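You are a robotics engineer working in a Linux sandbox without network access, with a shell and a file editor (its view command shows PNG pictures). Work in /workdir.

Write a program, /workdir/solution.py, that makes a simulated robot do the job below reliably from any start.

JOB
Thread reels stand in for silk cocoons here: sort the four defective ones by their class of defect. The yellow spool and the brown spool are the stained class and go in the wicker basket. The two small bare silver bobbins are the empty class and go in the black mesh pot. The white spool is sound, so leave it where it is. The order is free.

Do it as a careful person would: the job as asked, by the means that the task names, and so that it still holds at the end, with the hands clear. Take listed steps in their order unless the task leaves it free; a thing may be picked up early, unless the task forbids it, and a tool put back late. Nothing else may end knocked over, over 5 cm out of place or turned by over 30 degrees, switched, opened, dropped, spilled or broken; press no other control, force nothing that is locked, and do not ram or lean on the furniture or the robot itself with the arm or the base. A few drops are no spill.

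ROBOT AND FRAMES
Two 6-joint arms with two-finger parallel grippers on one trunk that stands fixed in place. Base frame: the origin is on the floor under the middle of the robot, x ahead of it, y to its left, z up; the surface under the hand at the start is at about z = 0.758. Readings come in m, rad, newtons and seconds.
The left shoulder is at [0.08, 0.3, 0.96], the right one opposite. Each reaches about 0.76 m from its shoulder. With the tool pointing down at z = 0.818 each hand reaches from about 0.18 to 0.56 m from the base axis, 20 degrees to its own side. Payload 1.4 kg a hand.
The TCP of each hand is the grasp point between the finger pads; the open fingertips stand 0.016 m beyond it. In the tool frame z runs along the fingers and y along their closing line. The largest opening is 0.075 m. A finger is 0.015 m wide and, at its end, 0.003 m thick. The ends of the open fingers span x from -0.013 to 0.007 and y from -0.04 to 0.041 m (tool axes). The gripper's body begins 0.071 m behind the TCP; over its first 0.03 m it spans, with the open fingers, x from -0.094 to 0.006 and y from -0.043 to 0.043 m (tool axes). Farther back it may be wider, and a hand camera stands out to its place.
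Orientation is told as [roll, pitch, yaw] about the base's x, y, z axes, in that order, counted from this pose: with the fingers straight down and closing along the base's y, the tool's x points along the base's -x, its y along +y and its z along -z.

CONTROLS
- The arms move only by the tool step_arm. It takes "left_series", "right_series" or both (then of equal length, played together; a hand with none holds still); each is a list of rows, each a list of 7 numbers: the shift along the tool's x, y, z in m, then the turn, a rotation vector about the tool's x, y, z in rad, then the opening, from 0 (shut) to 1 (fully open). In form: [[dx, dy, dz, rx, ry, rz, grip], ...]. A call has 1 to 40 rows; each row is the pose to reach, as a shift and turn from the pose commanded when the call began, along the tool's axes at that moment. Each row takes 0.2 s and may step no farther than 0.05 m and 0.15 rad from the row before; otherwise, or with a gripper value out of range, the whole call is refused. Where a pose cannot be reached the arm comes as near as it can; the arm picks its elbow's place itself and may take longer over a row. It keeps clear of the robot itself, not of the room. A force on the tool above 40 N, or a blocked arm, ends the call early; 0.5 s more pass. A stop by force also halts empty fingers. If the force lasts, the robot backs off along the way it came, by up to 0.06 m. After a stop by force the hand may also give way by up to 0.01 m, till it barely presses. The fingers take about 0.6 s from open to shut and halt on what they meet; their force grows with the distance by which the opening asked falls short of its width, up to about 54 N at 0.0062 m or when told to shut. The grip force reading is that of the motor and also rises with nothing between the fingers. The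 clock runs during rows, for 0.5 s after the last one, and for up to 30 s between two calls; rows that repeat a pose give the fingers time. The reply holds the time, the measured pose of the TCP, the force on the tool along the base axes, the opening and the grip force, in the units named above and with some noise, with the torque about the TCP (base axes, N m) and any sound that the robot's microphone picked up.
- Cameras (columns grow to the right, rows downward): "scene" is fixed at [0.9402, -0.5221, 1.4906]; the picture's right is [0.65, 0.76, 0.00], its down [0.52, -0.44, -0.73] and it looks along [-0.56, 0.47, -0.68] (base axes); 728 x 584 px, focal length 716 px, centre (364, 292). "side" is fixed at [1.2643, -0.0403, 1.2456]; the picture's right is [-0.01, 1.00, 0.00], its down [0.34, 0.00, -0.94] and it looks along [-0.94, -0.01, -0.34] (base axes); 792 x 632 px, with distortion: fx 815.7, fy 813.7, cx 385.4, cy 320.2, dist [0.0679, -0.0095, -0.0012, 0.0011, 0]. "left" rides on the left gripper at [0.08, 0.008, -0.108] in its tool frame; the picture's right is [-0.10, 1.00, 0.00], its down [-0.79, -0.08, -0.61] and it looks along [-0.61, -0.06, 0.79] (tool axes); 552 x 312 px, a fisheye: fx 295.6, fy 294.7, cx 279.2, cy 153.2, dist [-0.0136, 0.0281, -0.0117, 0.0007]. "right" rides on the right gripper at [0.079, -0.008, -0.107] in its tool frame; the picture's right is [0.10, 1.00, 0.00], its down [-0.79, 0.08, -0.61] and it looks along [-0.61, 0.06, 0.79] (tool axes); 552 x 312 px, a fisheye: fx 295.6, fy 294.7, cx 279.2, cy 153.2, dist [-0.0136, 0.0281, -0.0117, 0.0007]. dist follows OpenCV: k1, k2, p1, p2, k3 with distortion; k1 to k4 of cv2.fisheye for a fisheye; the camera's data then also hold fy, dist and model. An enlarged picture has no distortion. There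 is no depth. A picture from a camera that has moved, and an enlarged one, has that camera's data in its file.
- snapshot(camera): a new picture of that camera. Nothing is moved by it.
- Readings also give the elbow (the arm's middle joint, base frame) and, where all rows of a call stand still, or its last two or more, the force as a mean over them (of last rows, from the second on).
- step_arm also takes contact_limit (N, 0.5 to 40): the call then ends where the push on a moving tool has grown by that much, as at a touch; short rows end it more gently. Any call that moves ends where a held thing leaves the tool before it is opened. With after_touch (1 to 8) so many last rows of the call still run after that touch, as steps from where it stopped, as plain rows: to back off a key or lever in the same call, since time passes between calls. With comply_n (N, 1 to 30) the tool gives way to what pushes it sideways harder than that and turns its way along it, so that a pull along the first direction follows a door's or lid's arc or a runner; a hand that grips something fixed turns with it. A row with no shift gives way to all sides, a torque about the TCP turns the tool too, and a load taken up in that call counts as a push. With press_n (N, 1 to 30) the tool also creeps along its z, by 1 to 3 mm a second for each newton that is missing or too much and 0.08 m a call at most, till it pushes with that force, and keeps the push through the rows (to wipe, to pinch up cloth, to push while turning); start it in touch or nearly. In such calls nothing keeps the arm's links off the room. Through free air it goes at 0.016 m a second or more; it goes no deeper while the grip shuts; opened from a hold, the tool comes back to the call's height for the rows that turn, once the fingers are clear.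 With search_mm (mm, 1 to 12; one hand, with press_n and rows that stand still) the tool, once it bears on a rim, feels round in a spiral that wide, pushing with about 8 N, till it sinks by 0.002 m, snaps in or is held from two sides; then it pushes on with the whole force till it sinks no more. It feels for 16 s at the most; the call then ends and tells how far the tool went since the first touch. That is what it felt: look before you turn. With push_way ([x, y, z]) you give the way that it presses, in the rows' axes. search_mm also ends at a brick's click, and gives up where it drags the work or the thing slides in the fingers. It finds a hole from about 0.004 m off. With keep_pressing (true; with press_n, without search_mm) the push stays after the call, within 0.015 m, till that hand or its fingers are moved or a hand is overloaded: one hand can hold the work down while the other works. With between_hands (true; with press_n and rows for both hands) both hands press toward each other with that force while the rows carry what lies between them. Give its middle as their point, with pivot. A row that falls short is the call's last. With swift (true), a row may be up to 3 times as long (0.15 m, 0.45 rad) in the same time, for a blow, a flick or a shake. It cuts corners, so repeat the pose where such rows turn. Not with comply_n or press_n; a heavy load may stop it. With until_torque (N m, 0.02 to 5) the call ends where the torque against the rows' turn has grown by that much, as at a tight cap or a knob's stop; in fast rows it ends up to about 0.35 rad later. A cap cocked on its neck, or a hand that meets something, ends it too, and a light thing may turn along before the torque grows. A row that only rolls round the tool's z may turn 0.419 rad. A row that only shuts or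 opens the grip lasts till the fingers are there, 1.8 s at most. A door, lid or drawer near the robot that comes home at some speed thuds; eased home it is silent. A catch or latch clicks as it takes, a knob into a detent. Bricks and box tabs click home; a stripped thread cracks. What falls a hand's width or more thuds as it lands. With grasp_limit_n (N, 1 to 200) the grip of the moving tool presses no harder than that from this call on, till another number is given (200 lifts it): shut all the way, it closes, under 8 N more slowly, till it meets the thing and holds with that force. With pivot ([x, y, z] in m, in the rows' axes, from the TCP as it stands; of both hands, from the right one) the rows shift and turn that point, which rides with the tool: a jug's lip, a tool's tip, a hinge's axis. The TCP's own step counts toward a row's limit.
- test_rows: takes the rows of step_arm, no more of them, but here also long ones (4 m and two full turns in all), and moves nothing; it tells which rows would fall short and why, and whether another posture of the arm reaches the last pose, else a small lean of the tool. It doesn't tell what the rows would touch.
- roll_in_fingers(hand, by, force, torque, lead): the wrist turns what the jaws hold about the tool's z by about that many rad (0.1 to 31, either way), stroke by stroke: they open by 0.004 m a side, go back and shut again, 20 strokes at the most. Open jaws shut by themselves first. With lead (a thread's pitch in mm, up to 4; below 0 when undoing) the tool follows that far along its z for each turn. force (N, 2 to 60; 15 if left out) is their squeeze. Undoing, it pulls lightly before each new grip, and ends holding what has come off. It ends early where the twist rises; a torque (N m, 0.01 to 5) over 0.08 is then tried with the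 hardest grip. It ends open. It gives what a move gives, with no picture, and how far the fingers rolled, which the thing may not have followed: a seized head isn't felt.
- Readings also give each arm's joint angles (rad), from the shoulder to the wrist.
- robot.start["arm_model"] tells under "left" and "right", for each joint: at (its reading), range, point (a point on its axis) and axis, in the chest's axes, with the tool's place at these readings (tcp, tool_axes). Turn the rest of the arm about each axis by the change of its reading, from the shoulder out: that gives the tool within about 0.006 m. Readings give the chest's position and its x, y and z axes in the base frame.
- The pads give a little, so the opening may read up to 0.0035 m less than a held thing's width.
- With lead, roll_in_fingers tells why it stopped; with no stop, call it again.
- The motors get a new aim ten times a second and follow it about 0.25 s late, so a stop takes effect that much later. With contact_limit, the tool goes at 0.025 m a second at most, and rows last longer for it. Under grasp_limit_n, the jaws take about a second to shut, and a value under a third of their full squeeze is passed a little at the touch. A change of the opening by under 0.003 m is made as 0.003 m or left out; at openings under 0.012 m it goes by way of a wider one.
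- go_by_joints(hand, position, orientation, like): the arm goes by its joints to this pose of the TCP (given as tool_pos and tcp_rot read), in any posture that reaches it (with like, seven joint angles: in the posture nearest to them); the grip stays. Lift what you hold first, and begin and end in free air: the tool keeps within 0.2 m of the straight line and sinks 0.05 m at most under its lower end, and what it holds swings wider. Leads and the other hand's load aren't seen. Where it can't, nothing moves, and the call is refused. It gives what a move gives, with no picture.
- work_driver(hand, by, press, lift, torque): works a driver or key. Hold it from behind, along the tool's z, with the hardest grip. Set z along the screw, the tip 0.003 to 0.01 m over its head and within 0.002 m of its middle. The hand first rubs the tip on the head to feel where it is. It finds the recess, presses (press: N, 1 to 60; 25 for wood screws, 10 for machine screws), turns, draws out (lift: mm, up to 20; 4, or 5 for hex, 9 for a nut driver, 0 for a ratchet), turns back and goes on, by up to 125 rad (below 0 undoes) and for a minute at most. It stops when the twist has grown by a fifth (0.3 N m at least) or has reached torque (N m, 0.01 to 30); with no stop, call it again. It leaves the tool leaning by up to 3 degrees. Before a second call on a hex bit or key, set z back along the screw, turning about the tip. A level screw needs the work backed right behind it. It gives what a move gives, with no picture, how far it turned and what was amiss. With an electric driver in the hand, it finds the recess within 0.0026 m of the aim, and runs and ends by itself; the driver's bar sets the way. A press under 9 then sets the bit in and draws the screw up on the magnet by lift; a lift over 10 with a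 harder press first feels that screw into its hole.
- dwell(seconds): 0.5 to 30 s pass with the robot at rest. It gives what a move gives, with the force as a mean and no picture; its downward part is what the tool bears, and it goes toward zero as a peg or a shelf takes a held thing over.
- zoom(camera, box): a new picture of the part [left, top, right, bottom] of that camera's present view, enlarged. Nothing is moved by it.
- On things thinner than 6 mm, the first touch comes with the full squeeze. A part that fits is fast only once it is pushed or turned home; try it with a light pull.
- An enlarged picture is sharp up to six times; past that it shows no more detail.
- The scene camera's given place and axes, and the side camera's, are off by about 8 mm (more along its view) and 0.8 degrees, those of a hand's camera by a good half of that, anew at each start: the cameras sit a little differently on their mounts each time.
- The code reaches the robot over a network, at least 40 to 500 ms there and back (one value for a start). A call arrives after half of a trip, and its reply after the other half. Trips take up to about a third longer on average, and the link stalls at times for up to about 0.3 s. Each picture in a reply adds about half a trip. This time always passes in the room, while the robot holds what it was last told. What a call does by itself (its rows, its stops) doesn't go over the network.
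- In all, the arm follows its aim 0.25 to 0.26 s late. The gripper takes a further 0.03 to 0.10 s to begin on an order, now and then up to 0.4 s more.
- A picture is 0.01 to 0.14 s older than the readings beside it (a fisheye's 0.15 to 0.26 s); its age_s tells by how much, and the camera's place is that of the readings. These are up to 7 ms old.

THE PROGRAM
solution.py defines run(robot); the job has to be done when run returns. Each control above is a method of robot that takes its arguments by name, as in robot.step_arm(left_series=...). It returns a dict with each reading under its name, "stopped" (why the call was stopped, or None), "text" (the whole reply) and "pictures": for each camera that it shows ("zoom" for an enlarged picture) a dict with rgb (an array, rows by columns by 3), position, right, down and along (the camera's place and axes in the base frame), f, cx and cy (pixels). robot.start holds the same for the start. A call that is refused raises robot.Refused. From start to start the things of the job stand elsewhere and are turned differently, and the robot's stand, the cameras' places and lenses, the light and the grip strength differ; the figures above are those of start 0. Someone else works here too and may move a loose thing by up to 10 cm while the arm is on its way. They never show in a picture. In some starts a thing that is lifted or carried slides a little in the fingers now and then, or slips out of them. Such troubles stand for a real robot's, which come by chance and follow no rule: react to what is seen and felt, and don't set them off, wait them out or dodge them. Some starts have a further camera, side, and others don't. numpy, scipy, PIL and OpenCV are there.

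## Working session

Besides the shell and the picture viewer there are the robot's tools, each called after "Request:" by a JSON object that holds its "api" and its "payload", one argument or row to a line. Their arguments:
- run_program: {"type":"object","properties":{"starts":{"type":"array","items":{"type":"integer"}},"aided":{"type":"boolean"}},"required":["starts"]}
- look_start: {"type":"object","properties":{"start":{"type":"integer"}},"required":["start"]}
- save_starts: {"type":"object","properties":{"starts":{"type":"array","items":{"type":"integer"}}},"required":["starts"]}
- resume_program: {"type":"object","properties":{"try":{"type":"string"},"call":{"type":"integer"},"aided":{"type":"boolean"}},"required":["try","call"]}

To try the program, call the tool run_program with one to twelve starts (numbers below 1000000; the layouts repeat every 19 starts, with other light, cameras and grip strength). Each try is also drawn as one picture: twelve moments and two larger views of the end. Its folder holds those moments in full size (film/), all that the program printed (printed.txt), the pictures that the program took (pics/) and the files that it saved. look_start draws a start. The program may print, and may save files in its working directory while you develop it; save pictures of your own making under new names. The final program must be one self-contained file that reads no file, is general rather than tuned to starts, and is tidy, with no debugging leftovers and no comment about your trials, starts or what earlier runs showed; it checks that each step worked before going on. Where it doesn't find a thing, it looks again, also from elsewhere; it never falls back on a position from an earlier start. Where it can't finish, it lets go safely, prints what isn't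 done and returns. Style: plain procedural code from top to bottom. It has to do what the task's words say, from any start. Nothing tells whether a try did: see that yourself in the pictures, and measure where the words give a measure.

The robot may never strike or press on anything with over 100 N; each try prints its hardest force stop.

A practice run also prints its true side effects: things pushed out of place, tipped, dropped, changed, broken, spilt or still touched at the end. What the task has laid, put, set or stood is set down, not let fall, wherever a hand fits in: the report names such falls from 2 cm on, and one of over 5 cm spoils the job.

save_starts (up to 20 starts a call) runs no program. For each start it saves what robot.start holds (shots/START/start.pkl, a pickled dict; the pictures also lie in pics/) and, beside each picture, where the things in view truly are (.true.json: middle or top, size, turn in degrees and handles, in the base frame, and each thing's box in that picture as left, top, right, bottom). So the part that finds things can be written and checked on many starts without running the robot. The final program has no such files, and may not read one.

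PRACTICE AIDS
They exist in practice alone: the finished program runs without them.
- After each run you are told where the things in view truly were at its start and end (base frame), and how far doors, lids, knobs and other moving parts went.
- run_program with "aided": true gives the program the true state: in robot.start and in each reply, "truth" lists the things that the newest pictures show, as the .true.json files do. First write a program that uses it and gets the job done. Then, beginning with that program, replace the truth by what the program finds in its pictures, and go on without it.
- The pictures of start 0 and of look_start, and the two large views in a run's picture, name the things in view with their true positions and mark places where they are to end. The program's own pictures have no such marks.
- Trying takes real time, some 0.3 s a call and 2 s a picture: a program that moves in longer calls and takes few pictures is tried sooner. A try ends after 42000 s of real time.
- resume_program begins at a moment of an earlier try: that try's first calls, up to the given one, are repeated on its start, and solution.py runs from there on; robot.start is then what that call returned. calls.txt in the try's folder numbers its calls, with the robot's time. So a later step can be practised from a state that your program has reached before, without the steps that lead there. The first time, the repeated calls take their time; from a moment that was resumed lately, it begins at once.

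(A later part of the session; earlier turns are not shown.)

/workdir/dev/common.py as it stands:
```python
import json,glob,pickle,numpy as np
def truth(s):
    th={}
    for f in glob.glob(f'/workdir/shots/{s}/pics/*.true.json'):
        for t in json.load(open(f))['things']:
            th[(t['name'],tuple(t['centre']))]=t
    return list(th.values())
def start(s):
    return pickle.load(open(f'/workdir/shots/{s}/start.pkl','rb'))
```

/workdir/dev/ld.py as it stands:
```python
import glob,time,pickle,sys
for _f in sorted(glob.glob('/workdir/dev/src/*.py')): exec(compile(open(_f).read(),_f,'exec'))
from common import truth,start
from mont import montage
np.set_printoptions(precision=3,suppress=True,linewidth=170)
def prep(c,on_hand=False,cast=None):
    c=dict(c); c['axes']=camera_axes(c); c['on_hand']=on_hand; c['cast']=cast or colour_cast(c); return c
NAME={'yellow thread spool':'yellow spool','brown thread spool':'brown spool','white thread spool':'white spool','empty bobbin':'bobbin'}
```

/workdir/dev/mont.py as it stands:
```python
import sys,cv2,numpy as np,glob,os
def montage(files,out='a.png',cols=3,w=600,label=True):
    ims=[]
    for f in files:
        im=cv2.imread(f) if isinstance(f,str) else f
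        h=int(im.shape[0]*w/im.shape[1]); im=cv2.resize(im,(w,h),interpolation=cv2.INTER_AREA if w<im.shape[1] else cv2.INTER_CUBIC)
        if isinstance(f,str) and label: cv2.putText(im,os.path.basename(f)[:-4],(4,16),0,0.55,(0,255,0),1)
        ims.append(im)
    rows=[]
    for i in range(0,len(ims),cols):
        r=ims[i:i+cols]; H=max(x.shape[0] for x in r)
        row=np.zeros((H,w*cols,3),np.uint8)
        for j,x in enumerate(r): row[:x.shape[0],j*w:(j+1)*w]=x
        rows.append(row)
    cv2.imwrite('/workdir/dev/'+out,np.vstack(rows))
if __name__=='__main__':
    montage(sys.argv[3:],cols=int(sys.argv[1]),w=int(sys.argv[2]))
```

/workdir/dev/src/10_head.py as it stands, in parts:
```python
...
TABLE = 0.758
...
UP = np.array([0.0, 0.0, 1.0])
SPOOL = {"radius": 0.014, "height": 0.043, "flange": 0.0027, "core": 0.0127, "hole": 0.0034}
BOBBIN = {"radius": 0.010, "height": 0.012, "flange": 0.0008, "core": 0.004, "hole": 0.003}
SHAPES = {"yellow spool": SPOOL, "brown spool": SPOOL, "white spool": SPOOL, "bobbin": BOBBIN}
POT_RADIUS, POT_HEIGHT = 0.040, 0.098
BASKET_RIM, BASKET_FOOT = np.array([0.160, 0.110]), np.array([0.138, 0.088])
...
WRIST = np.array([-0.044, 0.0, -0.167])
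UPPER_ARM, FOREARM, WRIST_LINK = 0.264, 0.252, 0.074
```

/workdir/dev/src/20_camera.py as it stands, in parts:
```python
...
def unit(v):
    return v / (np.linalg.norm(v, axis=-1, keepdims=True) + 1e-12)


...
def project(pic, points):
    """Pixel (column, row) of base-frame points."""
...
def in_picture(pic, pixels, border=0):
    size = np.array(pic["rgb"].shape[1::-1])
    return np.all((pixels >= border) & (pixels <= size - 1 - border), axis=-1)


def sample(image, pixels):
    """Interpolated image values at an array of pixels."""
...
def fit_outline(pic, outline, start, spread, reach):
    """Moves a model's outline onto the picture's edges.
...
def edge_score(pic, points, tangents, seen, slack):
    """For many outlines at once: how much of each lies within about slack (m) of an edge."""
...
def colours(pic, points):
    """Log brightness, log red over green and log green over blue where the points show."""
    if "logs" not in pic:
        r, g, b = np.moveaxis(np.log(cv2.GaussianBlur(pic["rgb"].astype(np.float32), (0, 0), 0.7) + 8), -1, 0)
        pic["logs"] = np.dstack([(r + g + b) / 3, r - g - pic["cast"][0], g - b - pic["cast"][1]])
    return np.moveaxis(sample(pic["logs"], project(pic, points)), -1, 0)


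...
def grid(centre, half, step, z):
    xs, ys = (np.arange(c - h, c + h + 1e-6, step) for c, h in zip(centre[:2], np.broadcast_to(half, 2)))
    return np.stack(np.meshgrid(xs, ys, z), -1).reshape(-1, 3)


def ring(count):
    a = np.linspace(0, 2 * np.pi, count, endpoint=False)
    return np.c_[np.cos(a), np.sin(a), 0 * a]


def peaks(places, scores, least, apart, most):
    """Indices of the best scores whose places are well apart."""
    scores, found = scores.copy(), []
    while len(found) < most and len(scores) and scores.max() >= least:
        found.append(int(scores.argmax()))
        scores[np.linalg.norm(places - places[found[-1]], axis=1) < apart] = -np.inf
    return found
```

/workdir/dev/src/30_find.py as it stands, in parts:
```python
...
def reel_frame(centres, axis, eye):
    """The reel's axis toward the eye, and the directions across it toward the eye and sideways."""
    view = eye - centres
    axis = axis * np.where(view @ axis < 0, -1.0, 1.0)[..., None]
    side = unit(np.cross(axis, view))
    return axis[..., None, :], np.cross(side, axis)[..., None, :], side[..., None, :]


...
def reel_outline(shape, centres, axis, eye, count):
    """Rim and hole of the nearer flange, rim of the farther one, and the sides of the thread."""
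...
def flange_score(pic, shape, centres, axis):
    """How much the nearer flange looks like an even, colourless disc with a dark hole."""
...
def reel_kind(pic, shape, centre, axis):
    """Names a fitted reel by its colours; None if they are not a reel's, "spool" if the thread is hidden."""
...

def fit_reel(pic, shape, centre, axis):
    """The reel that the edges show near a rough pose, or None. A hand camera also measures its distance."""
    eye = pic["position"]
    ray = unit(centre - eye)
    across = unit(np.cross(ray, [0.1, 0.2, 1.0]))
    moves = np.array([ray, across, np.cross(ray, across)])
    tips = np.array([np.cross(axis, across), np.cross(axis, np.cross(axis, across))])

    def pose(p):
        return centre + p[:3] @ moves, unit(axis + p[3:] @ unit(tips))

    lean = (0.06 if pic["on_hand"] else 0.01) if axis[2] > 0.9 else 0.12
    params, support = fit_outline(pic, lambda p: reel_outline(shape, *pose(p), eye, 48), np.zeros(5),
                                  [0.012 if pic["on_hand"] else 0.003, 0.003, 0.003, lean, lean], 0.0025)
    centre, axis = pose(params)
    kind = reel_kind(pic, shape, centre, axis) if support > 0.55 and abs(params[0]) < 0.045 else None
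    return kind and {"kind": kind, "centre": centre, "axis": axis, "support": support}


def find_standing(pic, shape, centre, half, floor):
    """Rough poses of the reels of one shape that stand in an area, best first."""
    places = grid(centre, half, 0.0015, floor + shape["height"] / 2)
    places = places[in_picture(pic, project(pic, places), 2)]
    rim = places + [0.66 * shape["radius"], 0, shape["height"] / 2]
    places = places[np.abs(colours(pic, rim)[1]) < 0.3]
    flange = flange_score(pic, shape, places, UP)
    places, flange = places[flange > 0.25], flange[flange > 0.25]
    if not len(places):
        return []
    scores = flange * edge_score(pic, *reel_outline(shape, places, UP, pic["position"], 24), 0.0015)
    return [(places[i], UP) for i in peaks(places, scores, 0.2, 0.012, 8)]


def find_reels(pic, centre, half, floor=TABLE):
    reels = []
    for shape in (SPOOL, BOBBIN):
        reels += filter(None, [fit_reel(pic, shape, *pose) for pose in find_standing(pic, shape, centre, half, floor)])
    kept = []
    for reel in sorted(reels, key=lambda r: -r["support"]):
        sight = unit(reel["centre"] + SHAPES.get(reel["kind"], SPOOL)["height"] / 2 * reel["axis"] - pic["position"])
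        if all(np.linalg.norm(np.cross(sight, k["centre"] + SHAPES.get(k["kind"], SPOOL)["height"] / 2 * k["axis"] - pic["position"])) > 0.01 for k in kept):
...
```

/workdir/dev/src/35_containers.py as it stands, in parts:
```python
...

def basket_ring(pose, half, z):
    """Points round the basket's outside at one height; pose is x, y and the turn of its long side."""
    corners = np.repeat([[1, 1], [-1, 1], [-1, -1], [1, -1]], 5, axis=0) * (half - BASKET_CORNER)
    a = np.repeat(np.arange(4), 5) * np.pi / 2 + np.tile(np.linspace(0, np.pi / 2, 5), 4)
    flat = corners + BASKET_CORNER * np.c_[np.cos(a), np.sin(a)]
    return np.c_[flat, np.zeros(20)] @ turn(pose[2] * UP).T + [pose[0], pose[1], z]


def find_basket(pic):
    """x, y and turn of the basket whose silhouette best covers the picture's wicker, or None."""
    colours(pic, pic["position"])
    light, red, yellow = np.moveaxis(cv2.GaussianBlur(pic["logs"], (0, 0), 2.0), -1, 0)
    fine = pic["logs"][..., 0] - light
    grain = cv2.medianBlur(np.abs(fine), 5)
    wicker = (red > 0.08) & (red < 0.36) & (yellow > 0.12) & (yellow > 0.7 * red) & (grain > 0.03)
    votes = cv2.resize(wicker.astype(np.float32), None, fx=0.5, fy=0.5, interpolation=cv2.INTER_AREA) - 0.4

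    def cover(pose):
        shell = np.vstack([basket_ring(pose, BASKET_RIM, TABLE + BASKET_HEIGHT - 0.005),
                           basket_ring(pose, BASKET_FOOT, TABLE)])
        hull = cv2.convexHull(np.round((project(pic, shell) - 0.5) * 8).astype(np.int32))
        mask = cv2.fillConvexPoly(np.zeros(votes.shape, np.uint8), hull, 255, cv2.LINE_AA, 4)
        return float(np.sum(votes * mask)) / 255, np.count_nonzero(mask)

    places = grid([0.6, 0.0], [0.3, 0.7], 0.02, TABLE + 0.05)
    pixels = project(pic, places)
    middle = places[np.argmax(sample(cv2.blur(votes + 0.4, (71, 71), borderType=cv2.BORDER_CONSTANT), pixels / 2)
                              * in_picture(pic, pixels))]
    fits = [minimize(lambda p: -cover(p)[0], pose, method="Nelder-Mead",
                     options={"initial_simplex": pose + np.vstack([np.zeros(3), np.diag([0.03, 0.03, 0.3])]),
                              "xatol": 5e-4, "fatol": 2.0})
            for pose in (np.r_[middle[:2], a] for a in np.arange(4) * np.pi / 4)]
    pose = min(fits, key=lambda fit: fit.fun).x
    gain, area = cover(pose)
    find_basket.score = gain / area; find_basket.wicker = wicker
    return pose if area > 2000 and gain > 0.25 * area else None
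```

```bash
cd /workdir/runs; ls 008_start3/pics | head -30; cd ../dev; python3 mont.py 3 600 $(ls ../runs/008_start1/pics/*scene.png | tail -1) $(ls ../runs/008_start3/pics/*scene.png | tail -1) $(ls ../runs/008_start5/pics/*scene.png | tail -1)
```

```text
000_left.json
000_left.png
000_right.json
000_right.png
000_scene.json
000_scene.png
000_side.json
000_side.png
007_scene.json
007_scene.png
008_zoom.json
008_zoom.png
009_zoom.json
009_zoom.png
010_zoom.json
010_zoom.png
011_zoom.json
011_zoom.png
012_zoom.json
012_zoom.png
```

View /workdir/dev/a.png

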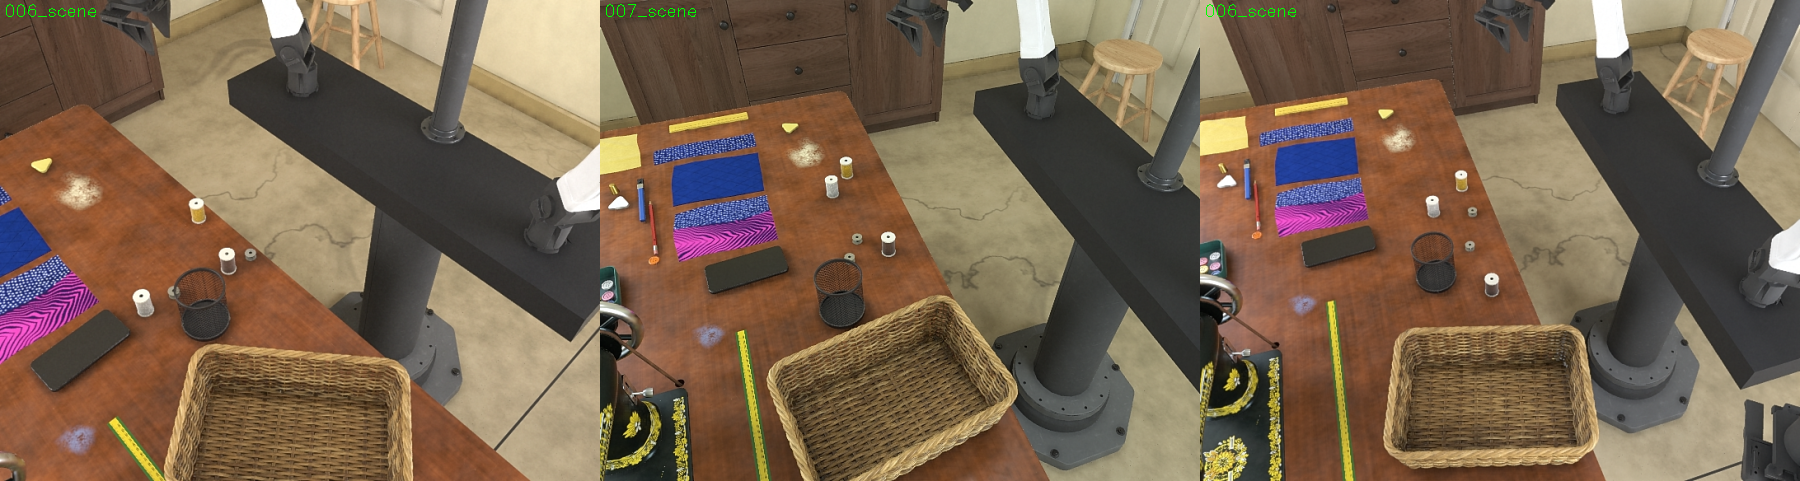

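```bash
cd /workdir/dev; grep -h "zoom {'camera': 'scene'" ../runs/008_start5/log.txt; python3 mont.py 4 400 ../runs/008_start5/pics/0{07,09,10,11}_zoom.png ../runs/008_start3/pics/0{09,10,12}_zoom.png ../runs/008_start1/pics/011_zoom.png; python3 -c "
import json;print(json.load(open('../runs/008_start5/pics/010_zoom.json')))
import cv2;print(cv2.imread('../runs/008_start5/pics/010_zoom.png').shape)"
```

```text
  [call 6 pic 2 zoom {'camera': 'scene', 'box': [315.0, 242.0, 345.0, 272.0]}]
  [call 7 pic 3 zoom {'camera': 'scene', 'box': [311.0, 283.0, 343.0, 315.0]}]
  [call 8 pic 4 zoom {'camera': 'scene', 'box': [259.0, 227.0, 306.0, 274.0]}]
  [call 9 pic 5 zoom {'camera': 'scene', 'box': [326.0, 319.0, 381.0, 373.0]}]
  [call 10 pic 6 zoom {'camera': 'scene', 'box': [294.0, 197.0, 340.0, 242.0]}]
{'position': [0.659, 0.6687, 1.5854], 'right': [-0.9554, 0.2954, 0.0], 'down': [0.2239, 0.7243, -0.6521], 'along': [-0.1926, -0.623, -0.7581], 'f': 6709.4, 'cx': 477.6, 'cy': -292.0, 'age_s': 0.116}
(584, 728, 3)
```

View /workdir/dev/a.png

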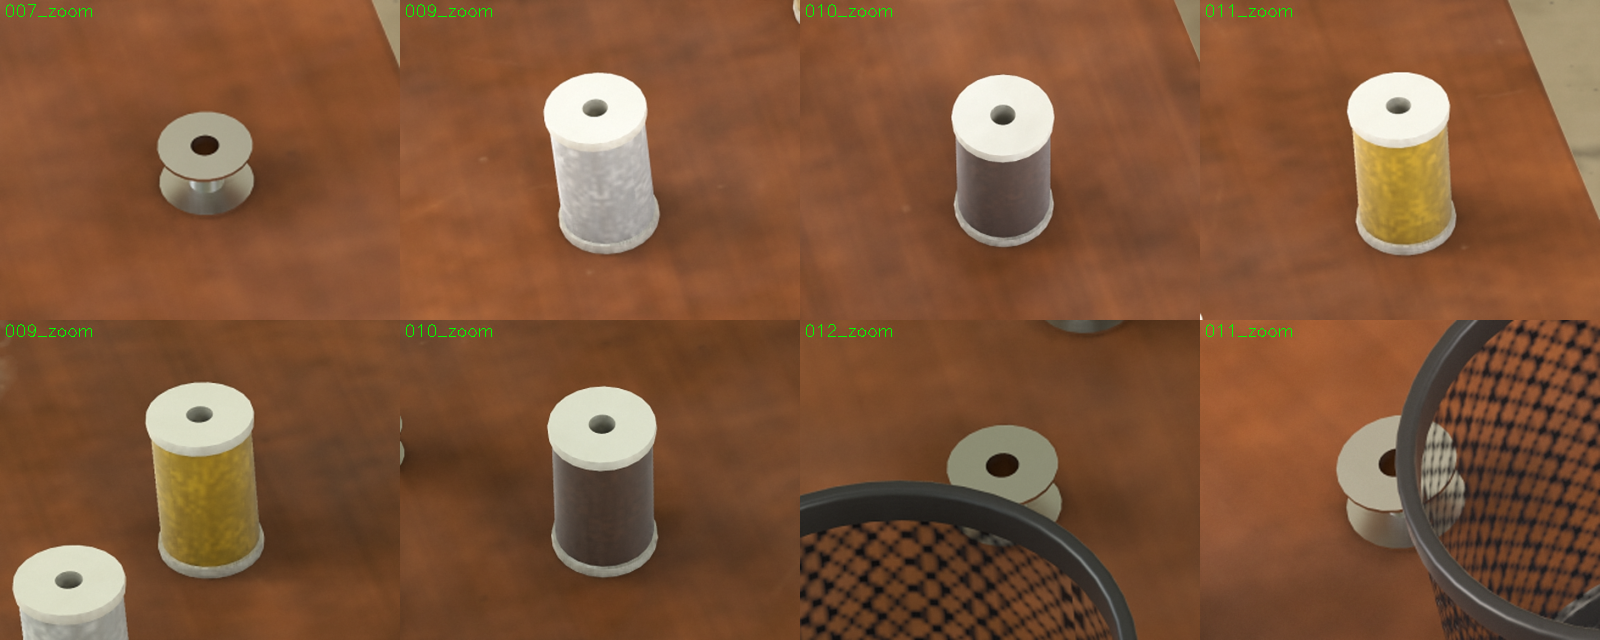

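```bash
cd /workdir/dev
ls ../runs/007_start0/pics/*right.png ../runs/008_start2/pics/*left.png ../runs/008_start1/pics/*{right,left}.png; python3 mont.py 3 552 $(ls ../runs/007_start0/pics/*right.png | tail -4 | head -2) $(ls ../runs/008_start2/pics/*left.png | tail -2)  $(ls -t ../runs/008_start1/pics/*{right,left}.png | grep -v 000_ | sort | tail -2)
```

```text
../runs/007_start0/pics/000_right.png
../runs/007_start0/pics/150_right.png
../runs/007_start0/pics/152_right.png
../runs/007_start0/pics/176_right.png
../runs/007_start0/pics/180_right.png
../runs/008_start1/pics/000_left.png
../runs/008_start1/pics/000_right.png
../runs/008_start1/pics/112_right.png
../runs/008_start1/pics/116_right.png
../runs/008_start2/pics/000_left.png
../runs/008_start2/pics/160_left.png
../runs/008_start2/pics/163_left.png
```

View /workdir/dev/a.png

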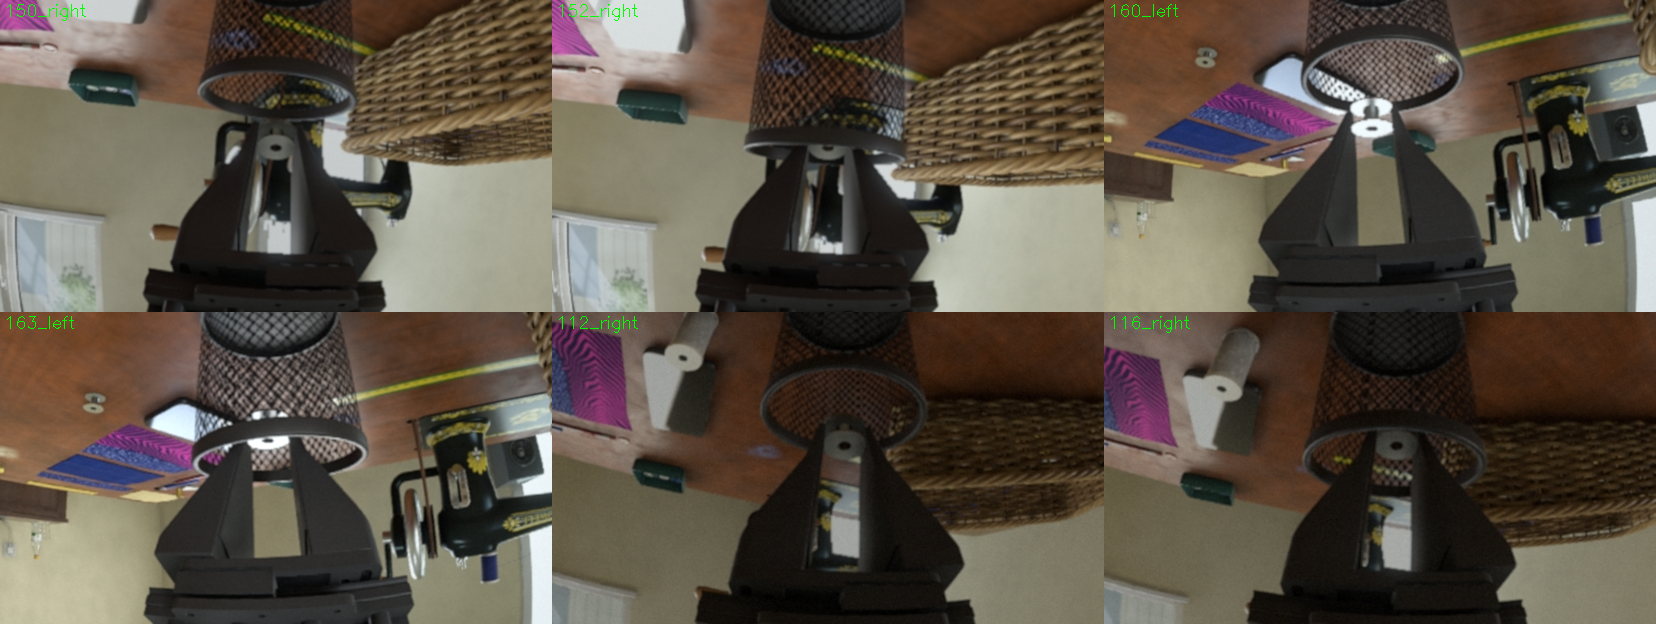

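```bash
cd /workdir/dev; cat >> ld.py <<'E'
def runpics(d):
    """pictures of a run with their map poses"""
    import os
    d=d if d.startswith('/') else '/workdir/runs/'+d
    fs=[f for f in sorted(glob.glob(d+'/pics/*.png'),key=lambda f:int(os.path.basename(f).split('_')[0])) if not os.path.basename(f).startswith('000_')]
    out=[]
    for r in pickle.load(open(d+'/pics.pkl','rb')):
        r=dict(r); r['file']=fs[r['n']-1]; r['rgb']=cv2.imread(r['file'])[...,::-1].copy(); out.append(r)
    return out
def draw(pic,pts,col=(0,255,0),im=None):
    im=pic['rgb'][...,::-1].copy() if im is None else im
    for u,v in project(pic,pts).reshape(-1,2): cv2.circle(im,(int(round(u)),int(round(v))),1,col,-1)
    return im
def trace(*a): pass
E
cat > t_rim.py <<'E'
from ld import *
def rim_score(pic, feet):
    around = np.cross(UP, ring(28))
    rim = feet[:, None] + (POT_HEIGHT - 0.003) * UP + (POT_RADIUS - 0.0013) * ring(28)
    across = unit(np.cross(rim - pic["position"], around))
    half = 0.003 * np.abs(across[..., 2:]) + 0.0013 * np.linalg.norm(across[..., :2], axis=-1, keepdims=True)
    def pale(offset):
        light, red, _ = colours(pic, rim + offset * across)
        return light + 1.5*red
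    band = np.maximum(pale(0.5*half), pale(-0.5*half))
    sides = [(pale(s*(half+0.001))+pale(s*(half+0.002))+pale(s*(half+0.003)))/3 for s in (-1,1)]
    ridge = sum(np.clip((side - band) / 0.3, -0.3, 1) for side in sides)/2
    return np.mean(ridge * in_picture(pic, project(pic, rim)), -1)
ims=[]
for d,pot in (('007_start0',[.647,-.055]),('008_start1',[.549,-.03]),('008_start2',[.617,.05])):
    for p in runpics(d):
        if p['on_hand'] and p.get('model')=='fisheye':
            t=time.time()
            pl=grid(pot,0.04,0.002,TABLE+np.arange(-.014,.015,.002)); sc=np.concatenate([rim_score(p,q) for q in np.array_split(pl,6)])
            k=peaks(pl,sc,0,0.015,3); print(d,p['n'],[(((pl[i]-[*pot,TABLE])*1e3).round().tolist(),round(float(sc[i]),2)) for i in k],round(time.time()-t,1))
            b=pl[k[0]]; im=draw(p,b+POT_HEIGHT*UP+POT_RADIUS*ring(40)); ims.append(draw(p,b+(POT_HEIGHT-.006)*UP+POT_RADIUS*ring(40),(0,255,255),im)[:230,130:430])
montage(ims,cols=4,w=450)
E
python3 t_rim.py
```

```text
007_start0 36 [([0.0, -2.0, 2.0], 0.78), ([10.0, 8.0, -4.0], 0.56), ([40.0, 10.0, -8.0], 0.46)] 0.5
007_start0 37 [([-6.0, -6.0, 2.0], 0.33), ([10.0, -40.0, -10.0], 0.33), ([10.0, 6.0, -2.0], 0.33)] 0.4
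007_start0 44 [([0.0, -2.0, 6.0], 0.65), ([12.0, 6.0, 0.0], 0.43), ([-12.0, -14.0, 10.0], 0.41)] 0.4
007_start0 45 [([2.0, 2.0, 2.0], 0.44), ([18.0, 12.0, -2.0], 0.36), ([30.0, -40.0, -10.0], 0.35)] 0.4
008_start1 29 [([0.0, -2.0, -2.0], 0.52), ([20.0, 12.0, -10.0], 0.33), ([-6.0, 26.0, 12.0], 0.31)] 0.3
008_start1 30 [([2.0, 0.0, -2.0], 0.49), ([-12.0, -4.0, 4.0], 0.42), ([34.0, 12.0, -12.0], 0.37)] 0.3
008_start2 36 [([2.0, 6.0, 2.0], 0.6), ([-18.0, 6.0, 12.0], 0.4), ([16.0, -4.0, -2.0], 0.4)] 0.3
008_start2 37 [([4.0, 4.0, 0.0], 0.66), ([-22.0, 8.0, 6.0], 0.49), ([34.0, -8.0, -14.0], 0.43)] 0.4
```

View /workdir/dev/a.png

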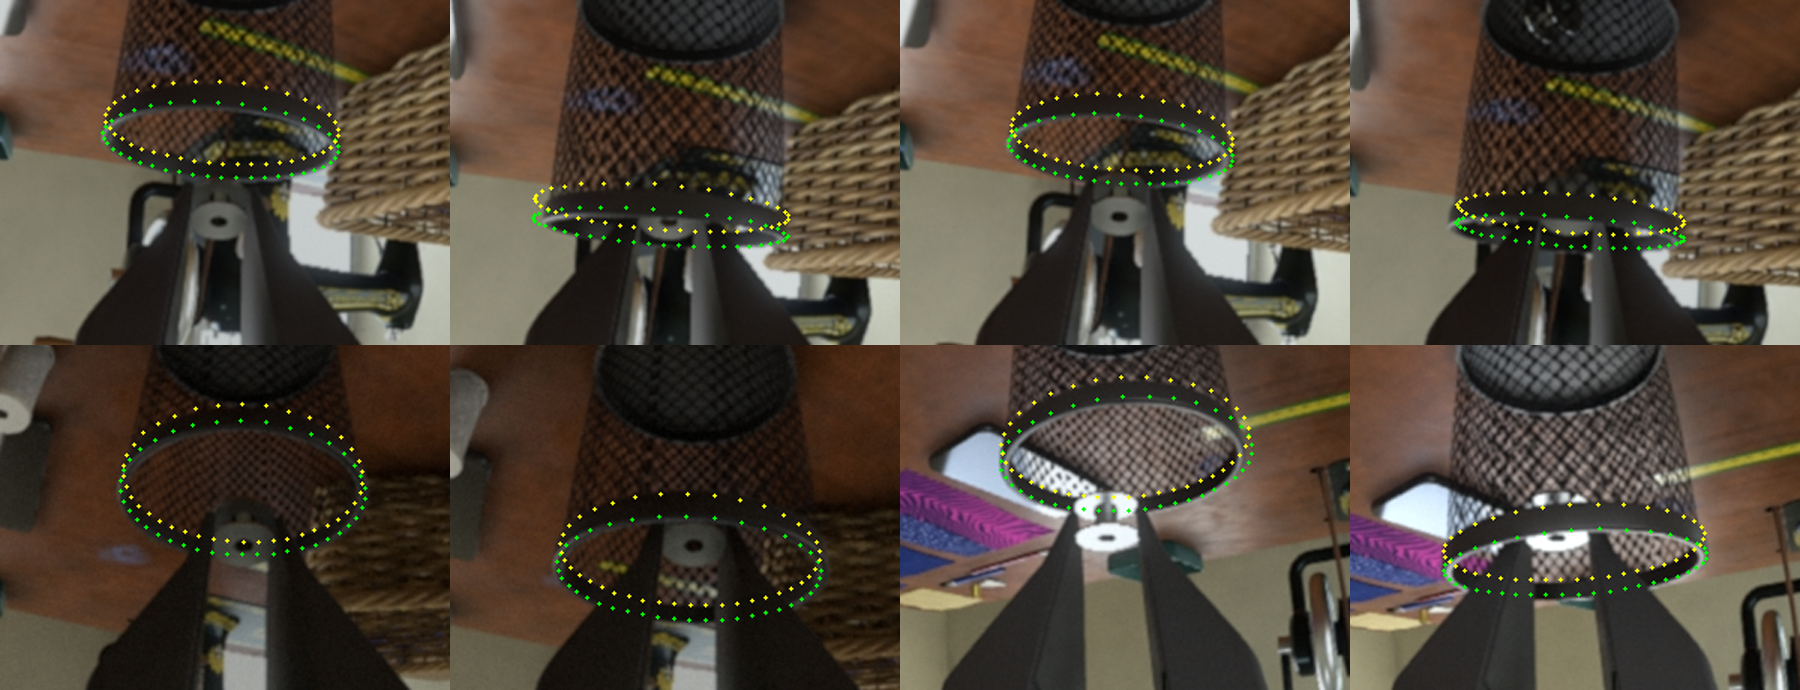

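```bash
cd /workdir/dev; python3 - <<'E'
import re
def sub(p,a,b,n=1):
    s=open(p).read(); assert a in s,(p,a); open(p,'w').write(s.replace(a,b) if n==0 else s.replace(a,b,n))
# ---- head
sub('src/10_head.py','''POT_RADIUS, POT_HEIGHT''','''STOCK = {"brown spool": 1, "yellow spool": 1, "bobbin": 2, "white spool": 1}
CONTAINER = {"brown spool": "basket", "yellow spool": "basket", "bobbin": "pot"}
WORK_AREA = ([0.56, -0.05], [0.28, 0.55])
POT_RADIUS, POT_HEIGHT''')
sub('src/10_head.py','''UPPER_ARM, FOREARM, WRIST_LINK = 0.264, 0.252, 0.074
''','''UPPER_ARM, FOREARM, WRIST_LINK = 0.264, 0.252, 0.074


class Setback(Exception):
    """A step did not work out; the robot has to look again before it goes on."""
''')
# ---- find
s=open('src/30_find.py').read()
s=s[:s.index('def fit_reel')]+'''def fit_reel(pic, shape, centre, axis):
    """The reel that the edges show near a rough pose, or None. A close-up also measures its distance."""
    eye = pic["position"]
    ray = unit(centre - eye)
    across = unit(np.cross(ray, [0.1, 0.2, 1.0]))
    moves = np.array([ray, across, np.cross(ray, across)])
    sideways = unit(np.cross(axis, ray + 0.01 * across))
    tips = np.array([sideways, np.cross(axis, sideways)])

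    def pose(p):
        return centre + p[:3] @ moves, unit(axis + p[3:] @ tips)

    lean = (0.06 if pic["on_hand"] else 0.01) if axis[2] > 0.99 else 0.12
    depth = 0.012 if pic["on_hand"] else 0.04 if pic["enlarged"] else 0.003
    params, support = fit_outline(pic, lambda p: reel_outline(shape, *pose(p), eye, 48), np.zeros(5),
                                  [depth, 0.003, 0.003, lean, lean], 0.0025)
    centre, axis = pose(params)
    kind = reel_kind(pic, shape, centre, axis) if support > 0.55 and abs(params[0]) < 0.03 + depth else None
    return kind and {"kind": kind, "centre": centre, "axis": axis, "support": support}


def find_standing(pic, shape, centre, half, floor):
    """Rough poses of the reels of one shape that stand in an area, best first."""
    places = grid(centre, half, 0.0015, floor + shape["height"] / 2)
    places = places[in_picture(pic, project(pic, places), 2)]
    rim = places + [0.66 * shape["radius"], 0, shape["height"] / 2]
    places = places[np.abs(colours(pic, rim)[1]) < 0.3]
    flange = flange_score(pic, shape, places, UP)
    places, flange = places[flange > 0.25], flange[flange > 0.25]
    if not len(places):
        return []
    scores = flange * edge_score(pic, *reel_outline(shape, places, UP, pic["position"], 24), 0.0015)
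    return [(places[i], UP) for i in peaks(places, scores, 0.2, 0.012, 8)]


def find_lying(pic, shape, centre, half, floor):
    """Rough poses of the reels of one shape that lie on their side in an area, best first."""
    places = grid(centre, half, 0.0015, floor + shape["radius"])
    places = places[in_picture(pic, project(pic, places), 2)]
    colours(pic, pic["position"])
    light, red, yellow = np.moveaxis(pic["logs"], -1, 0)
    size = int(0.0035 * pic["f"] / np.linalg.norm(np.r_[centre[:2], floor] - pic["position"])) + 2
    pale = (np.abs(red) < 0.22) & (np.abs(yellow) < 0.3) & (light - cv2.erode(light, np.ones((size, size))) > 0.2)
    pale = cv2.dilate(pale.astype(np.float32), np.ones((size, size)))
    found, axes, scores = [], [], []
    for axis in ring(24)[:12]:
        left = places
        for end, angle in itertools.product((-0.5, 0.5), (0.0, -0.8, 0.8)):
            _, front, side = reel_frame(left, axis, pic["position"])
            out = np.cos(angle) * front[:, 0] + np.sin(angle) * side[:, 0]
            left = left[sample(pale, project(pic, left + end * shape["height"] * axis + shape["radius"] * out)) > 0.5]
        left = left[::len(left) // 4000 + 1]
        if len(left):
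            found.append(left)
            axes += [axis] * len(left)
            scores.append(edge_score(pic, *reel_outline(shape, left, axis, pic["position"], 24), 0.0015))
    if not found:
        return []
    found = np.vstack(found)
    return [(found[i], axes[i]) for i in peaks(found, np.concatenate(scores), 0.35, 0.004, 10)]


def find_reels(pic, centre, half, floor=TABLE, finders=(find_standing,)):
    """The reels that a picture shows in an area, the clearest first."""
    reels = [fit_reel(pic, shape, *pose) for shape in (SPOOL, BOBBIN) for finder in finders
             for pose in finder(pic, shape, centre, half, floor)]
    kept = []
    for reel in sorted((r for r in reels if r and r["kind"] in SHAPES),
                       key=lambda r: -r["support"] - 0.15 * (r["kind"] != "bobbin")):
        if all(np.linalg.norm(np.cross(unit(reel["centre"] - pic["position"]), k["centre"] - pic["position"]))
               > 0.018 for k in kept):
            kept.append(reel)
    return kept
'''
open('src/30_find.py','w').write(s)
# ---- containers
s=open('src/35_containers.py').read()
s='''

def rim_score(pic, feet):
    """How much the pot's rim shows as a dark band, for many places of the pot's foot."""
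    rim = feet[:, None] + (POT_HEIGHT - 0.003) * UP + (POT_RADIUS - 0.0013) * ring(28)
    across = unit(np.cross(rim - pic["position"], np.cross(UP, ring(28))))
    half = 0.003 * np.abs(across[..., 2:]) + 0.0013 * np.linalg.norm(across[..., :2], axis=-1, keepdims=True)

    def paleness(offset):
        light, red, _ = colours(pic, rim + offset * across)
        return light + 1.5 * red

    band = np.maximum(paleness(half / 2), paleness(-half / 2))
    sides = [(paleness(side * (half + 0.0012)) + paleness(side * (half + 0.0028))) / 2 for side in (-1, 1)]
    ridge = np.mean(np.clip((sides - band) / 0.3, -0.3, 1), axis=0)
    return np.mean(ridge * in_picture(pic, project(pic, rim)), -1)


def foot_score(pic, feet):
    """How much there is a dark round foot under a dark wall, for many places of the pot's foot."""
    _, front, side = reel_frame(feet, UP, pic["position"])
    a = np.linspace(-1.6, 1.6, 9)[:, None]
    out = np.cos(a) * front + np.sin(a) * side
    inner = colours(pic, feet[:, None] + (POT_RADIUS - 0.004) * out + 0.004 * UP)
    outer = colours(pic, feet[:, None] + (POT_RADIUS + 0.004) * out)
    wall = colours(pic, feet[:, None] + POT_RADIUS * out + 0.05 * UP)
    edge = np.mean(np.clip((outer[0] + outer[1] - inner[0] - inner[1]) / 0.6, -0.3, 1), -1)
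    return edge * np.mean((inner[0] < np.log(100)) & (np.abs(inner[1]) < 0.25) & (wall[0] < np.log(130)), -1)


def find_pot(pic, centre, half):
    """The likeliest middle of the pot's foot in an area, and its score.

    A hand camera, which is too near to see the foot, goes by the rim alone and also measures its height.
    """
    def best(places):
        scores = np.concatenate([rim_score(pic, part) for part in np.array_split(places, len(places) // 5000 + 1)])
        if not pic["on_hand"]:
            scores = np.sqrt(np.maximum(scores, 0) * np.maximum(foot_score(pic, places), 0))
        return places[scores.argmax()], scores.max()

    heights = np.arange(-4, 5) * 0.003 if pic["on_hand"] else np.zeros(1)
    places = grid(centre, half, 0.003, TABLE + heights)
    if not pic["on_hand"]:
        places = places[foot_score(pic, places) > 0.1]
    if not len(places):
        return None, 0.0
    rough = best(places)[0]
    return best(grid(rough, 0.004, 0.001, rough[2] + heights / 3))
'''+s[s.index('\n\ndef basket_ring'):]
s=s.replace('''    votes = cv2.resize(wicker.astype(np.float32), None, fx=0.5, fy=0.5, interpolation=cv2.INTER_AREA) - 0.4
''','''    grey = (np.abs(red) < 0.08) & (np.abs(yellow) < 0.12)
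    votes = np.where(wicker, 0.6, np.where(grey, -0.05, -0.4)).astype(np.float32)
    votes = cv2.resize(votes, None, fx=0.5, fy=0.5, interpolation=cv2.INTER_AREA)
''').replace('''cv2.blur(votes + 0.4, (71, 71), borderType=cv2.BORDER_CONSTANT), pixels / 2)''','''cv2.blur(np.maximum(votes, 0), (71, 71), borderType=cv2.BORDER_CONSTANT), pixels / 2)''')
s=s.replace('''    find_basket.score = gain / area; find_basket.wicker = wicker
''','''    trace("basket", pose, area, "%.2f" % (gain / max(area, 1)))
''')
open('src/35_containers.py','w').write(s)
sub('ld.py',"c['on_hand']=on_hand;","c['on_hand']=on_hand; c['enlarged']=False;")
E
cat > t_cont2.py <<'E'
from ld import *
for s in range(int(sys.argv[1]),int(sys.argv[2])):
    st=start(s); T=truth(s); p=prep(st['pictures']['scene']); t=time.time()
    g=lambda n:[x for x in T if n in x['name']]
    R=find_reels(p,*WORK_AREA); t1=time.time()
    devs=[]; false=[]
    for r in R:
        c=[np.array(x['centre'])-r['centre'] for x in T if NAME.get(x['name'])==r['kind']]
        d=min(c,key=np.linalg.norm) if c else np.ones(3)
        (devs if np.linalg.norm(d)<.045 else false).append(d if np.linalg.norm(d)<.045 else (r['kind'],round(float(r['support']),2)))
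    d=np.median(devs,0)
    pot,sc=find_pot(p,*WORK_AREA); t2=time.time(); b=find_basket(p); tb=g('basket')[0]
    print(s,len(devs),false,'pot',((np.array(g('pot')[0]['centre'])-pot-d)[:2]*1e3).round(),round(float(sc),2),'basket',b is not None and ((np.array(tb['centre'][:2])-b[:2]-d[:2])*1e3).round(),b is not None and round((np.degrees(b[2])-tb['yaw']+90)%180-90),'t %.1f %.1f %.1f'%(t1-t,t2-t1,time.time()-t2))
E
(python3 t_cont2.py 0 20 > o1.txt &  python3 t_cont2.py 20 39 > o2.txt; wait); cat o1.txt o2.txt
```

```text
0 5 [('bobbin', 0.61)] pot [1. 4.] 0.7 basket [-1.  9.] 1 t 1.4 0.1 0.1
1 5 [] pot [-1. -1.] 0.62 basket [-2.  2.] 0 t 1.6 0.1 0.1
2 5 [] pot [-1.  2.] 0.58 basket [4. 3.] 1 t 1.2 0.1 0.1
3 5 [('bobbin', 0.56)] pot [-4. -6.] 0.47 basket [ -6. -15.] -2 t 1.3 0.2 0.1
4 5 [('bobbin', 0.56)] pot [-2.  2.] 0.6 basket [-3.  2.] 0 t 1.6 0.1 0.1
5 5 [] pot [3. 3.] 0.61 basket [ 6. 12.] 0 t 1.3 0.2 0.1
6 5 [('bobbin', 0.64)] pot [-1.  4.] 0.61 basket [-1.  6.] -1 t 1.4 0.1 0.1
7 5 [] pot [-3.  0.] 0.58 basket [-11.  -0.] 0 t 1.3 0.1 0.1
8 5 [] pot [-3. -2.] 0.61 basket [-0. -2.] 0 t 1.2 0.2 0.1
9 5 [] pot [-3. -1.] 0.52 basket [-6. -0.] 0 t 1.5 0.1 0.1
10 5 [] pot [-1.  1.] 0.66 basket [ 2. -7.] 1 t 1.7 0.2 0.1
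11 5 [] pot [2. 4.] 0.81 basket [-1. 10.] -1 t 1.1 0.1 0.1
12 5 [] pot [-1. -1.] 0.62 basket [ 0. -5.] 0 t 1.4 0.1 0.1
13 5 [] pot [-4.  1.] 0.66 basket [-4.  2.] -1 t 1.1 0.1 0.1
14 5 [] pot [0. 1.] 0.62 basket [2. 2.] -1 t 1.7 0.2 0.1
15 5 [] pot [ 0. -3.] 0.79 basket [ 1. -1.] 0 t 1.3 0.2 0.2
16 5 [] pot [ 1. -2.] 0.56 basket [ 5. -0.] 2 t 1.2 0.1 0.1
17 5 [] pot [1. 2.] 0.68 basket [ 3. -1.] 0 t 1.2 0.1 0.1
18 5 [] pot [ 4. -4.] 0.48 basket [7. 2.] 1 t 1.3 0.2 0.1
19 5 [] pot [ 6. -2.] 0.67 basket False False t 1.3 0.2 0.1
20 5 [] pot [-2.  0.] 0.64 basket [-3.  0.] 0 t 1.3 0.1 0.1
21 3 [('yellow spool', 0.99), ('white spool', 0.97)] pot [-6. -4.] 0.75 basket [-11.  -6.] -1 t 1.1 0.1 0.1
22 5 [] pot [-1.  1.] 0.69 basket [ 4. -2.] 2 t 1.3 0.1 0.1
23 5 [] pot [  0. -10.] 0.57 basket [  1. -19.] 0 t 1.3 0.1 0.1
24 5 [] pot [ 2. -4.] 0.61 basket [ 2. -5.] 1 t 1.1 0.1 0.1
25 5 [] pot [-1.  5.] 0.67 basket [1. 7.] 0 t 1.5 0.2 0.1
26 5 [] pot [-1. -2.] 0.61 basket [  2. -13.] 1 t 1.1 0.1 0.1
27 4 [] pot [-0.  1.] 0.57 basket [-1. -3.] 0 t 1.2 0.1 0.1
28 5 [] pot [ 1. -3.] 0.55 basket [ 2. -0.] 1 t 1.2 0.1 0.1
29 5 [] pot [-1. -2.] 0.64 basket [ 1. -2.] 0 t 1.4 0.1 0.1
30 5 [] pot [ 0. -1.] 0.48 basket [-2.  5.] 1 t 1.3 0.2 0.1
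31 5 [] pot [-2.  1.] 0.69 basket [-3. -4.] 0 t 1.2 0.2 0.1
32 5 [] pot [5. 3.] 0.57 basket [5. 7.] 0 t 1.2 0.2 0.1
33 5 [('bobbin', 0.63)] pot [-3.  1.] 0.59 basket [-5.  1.] -2 t 1.4 0.2 0.1
34 5 [] pot [1. 3.] 0.75 basket [ 6. -4.] 1 t 1.9 0.2 0.1
35 5 [] pot [ 1. -3.] 0.54 basket [-0. -5.] 0 t 1.4 0.2 0.1
36 5 [] pot [1. 1.] 0.69 basket [ 3. -7.] 1 t 1.2 0.1 0.1
37 5 [] pot [-1.  3.] 0.67 basket [-3.  1.] 0 t 1.3 0.2 0.1
38 5 [] pot [-1. -0.] 0.53 basket [-0. -4.] -1 t 1.7 0.1 0.1
```

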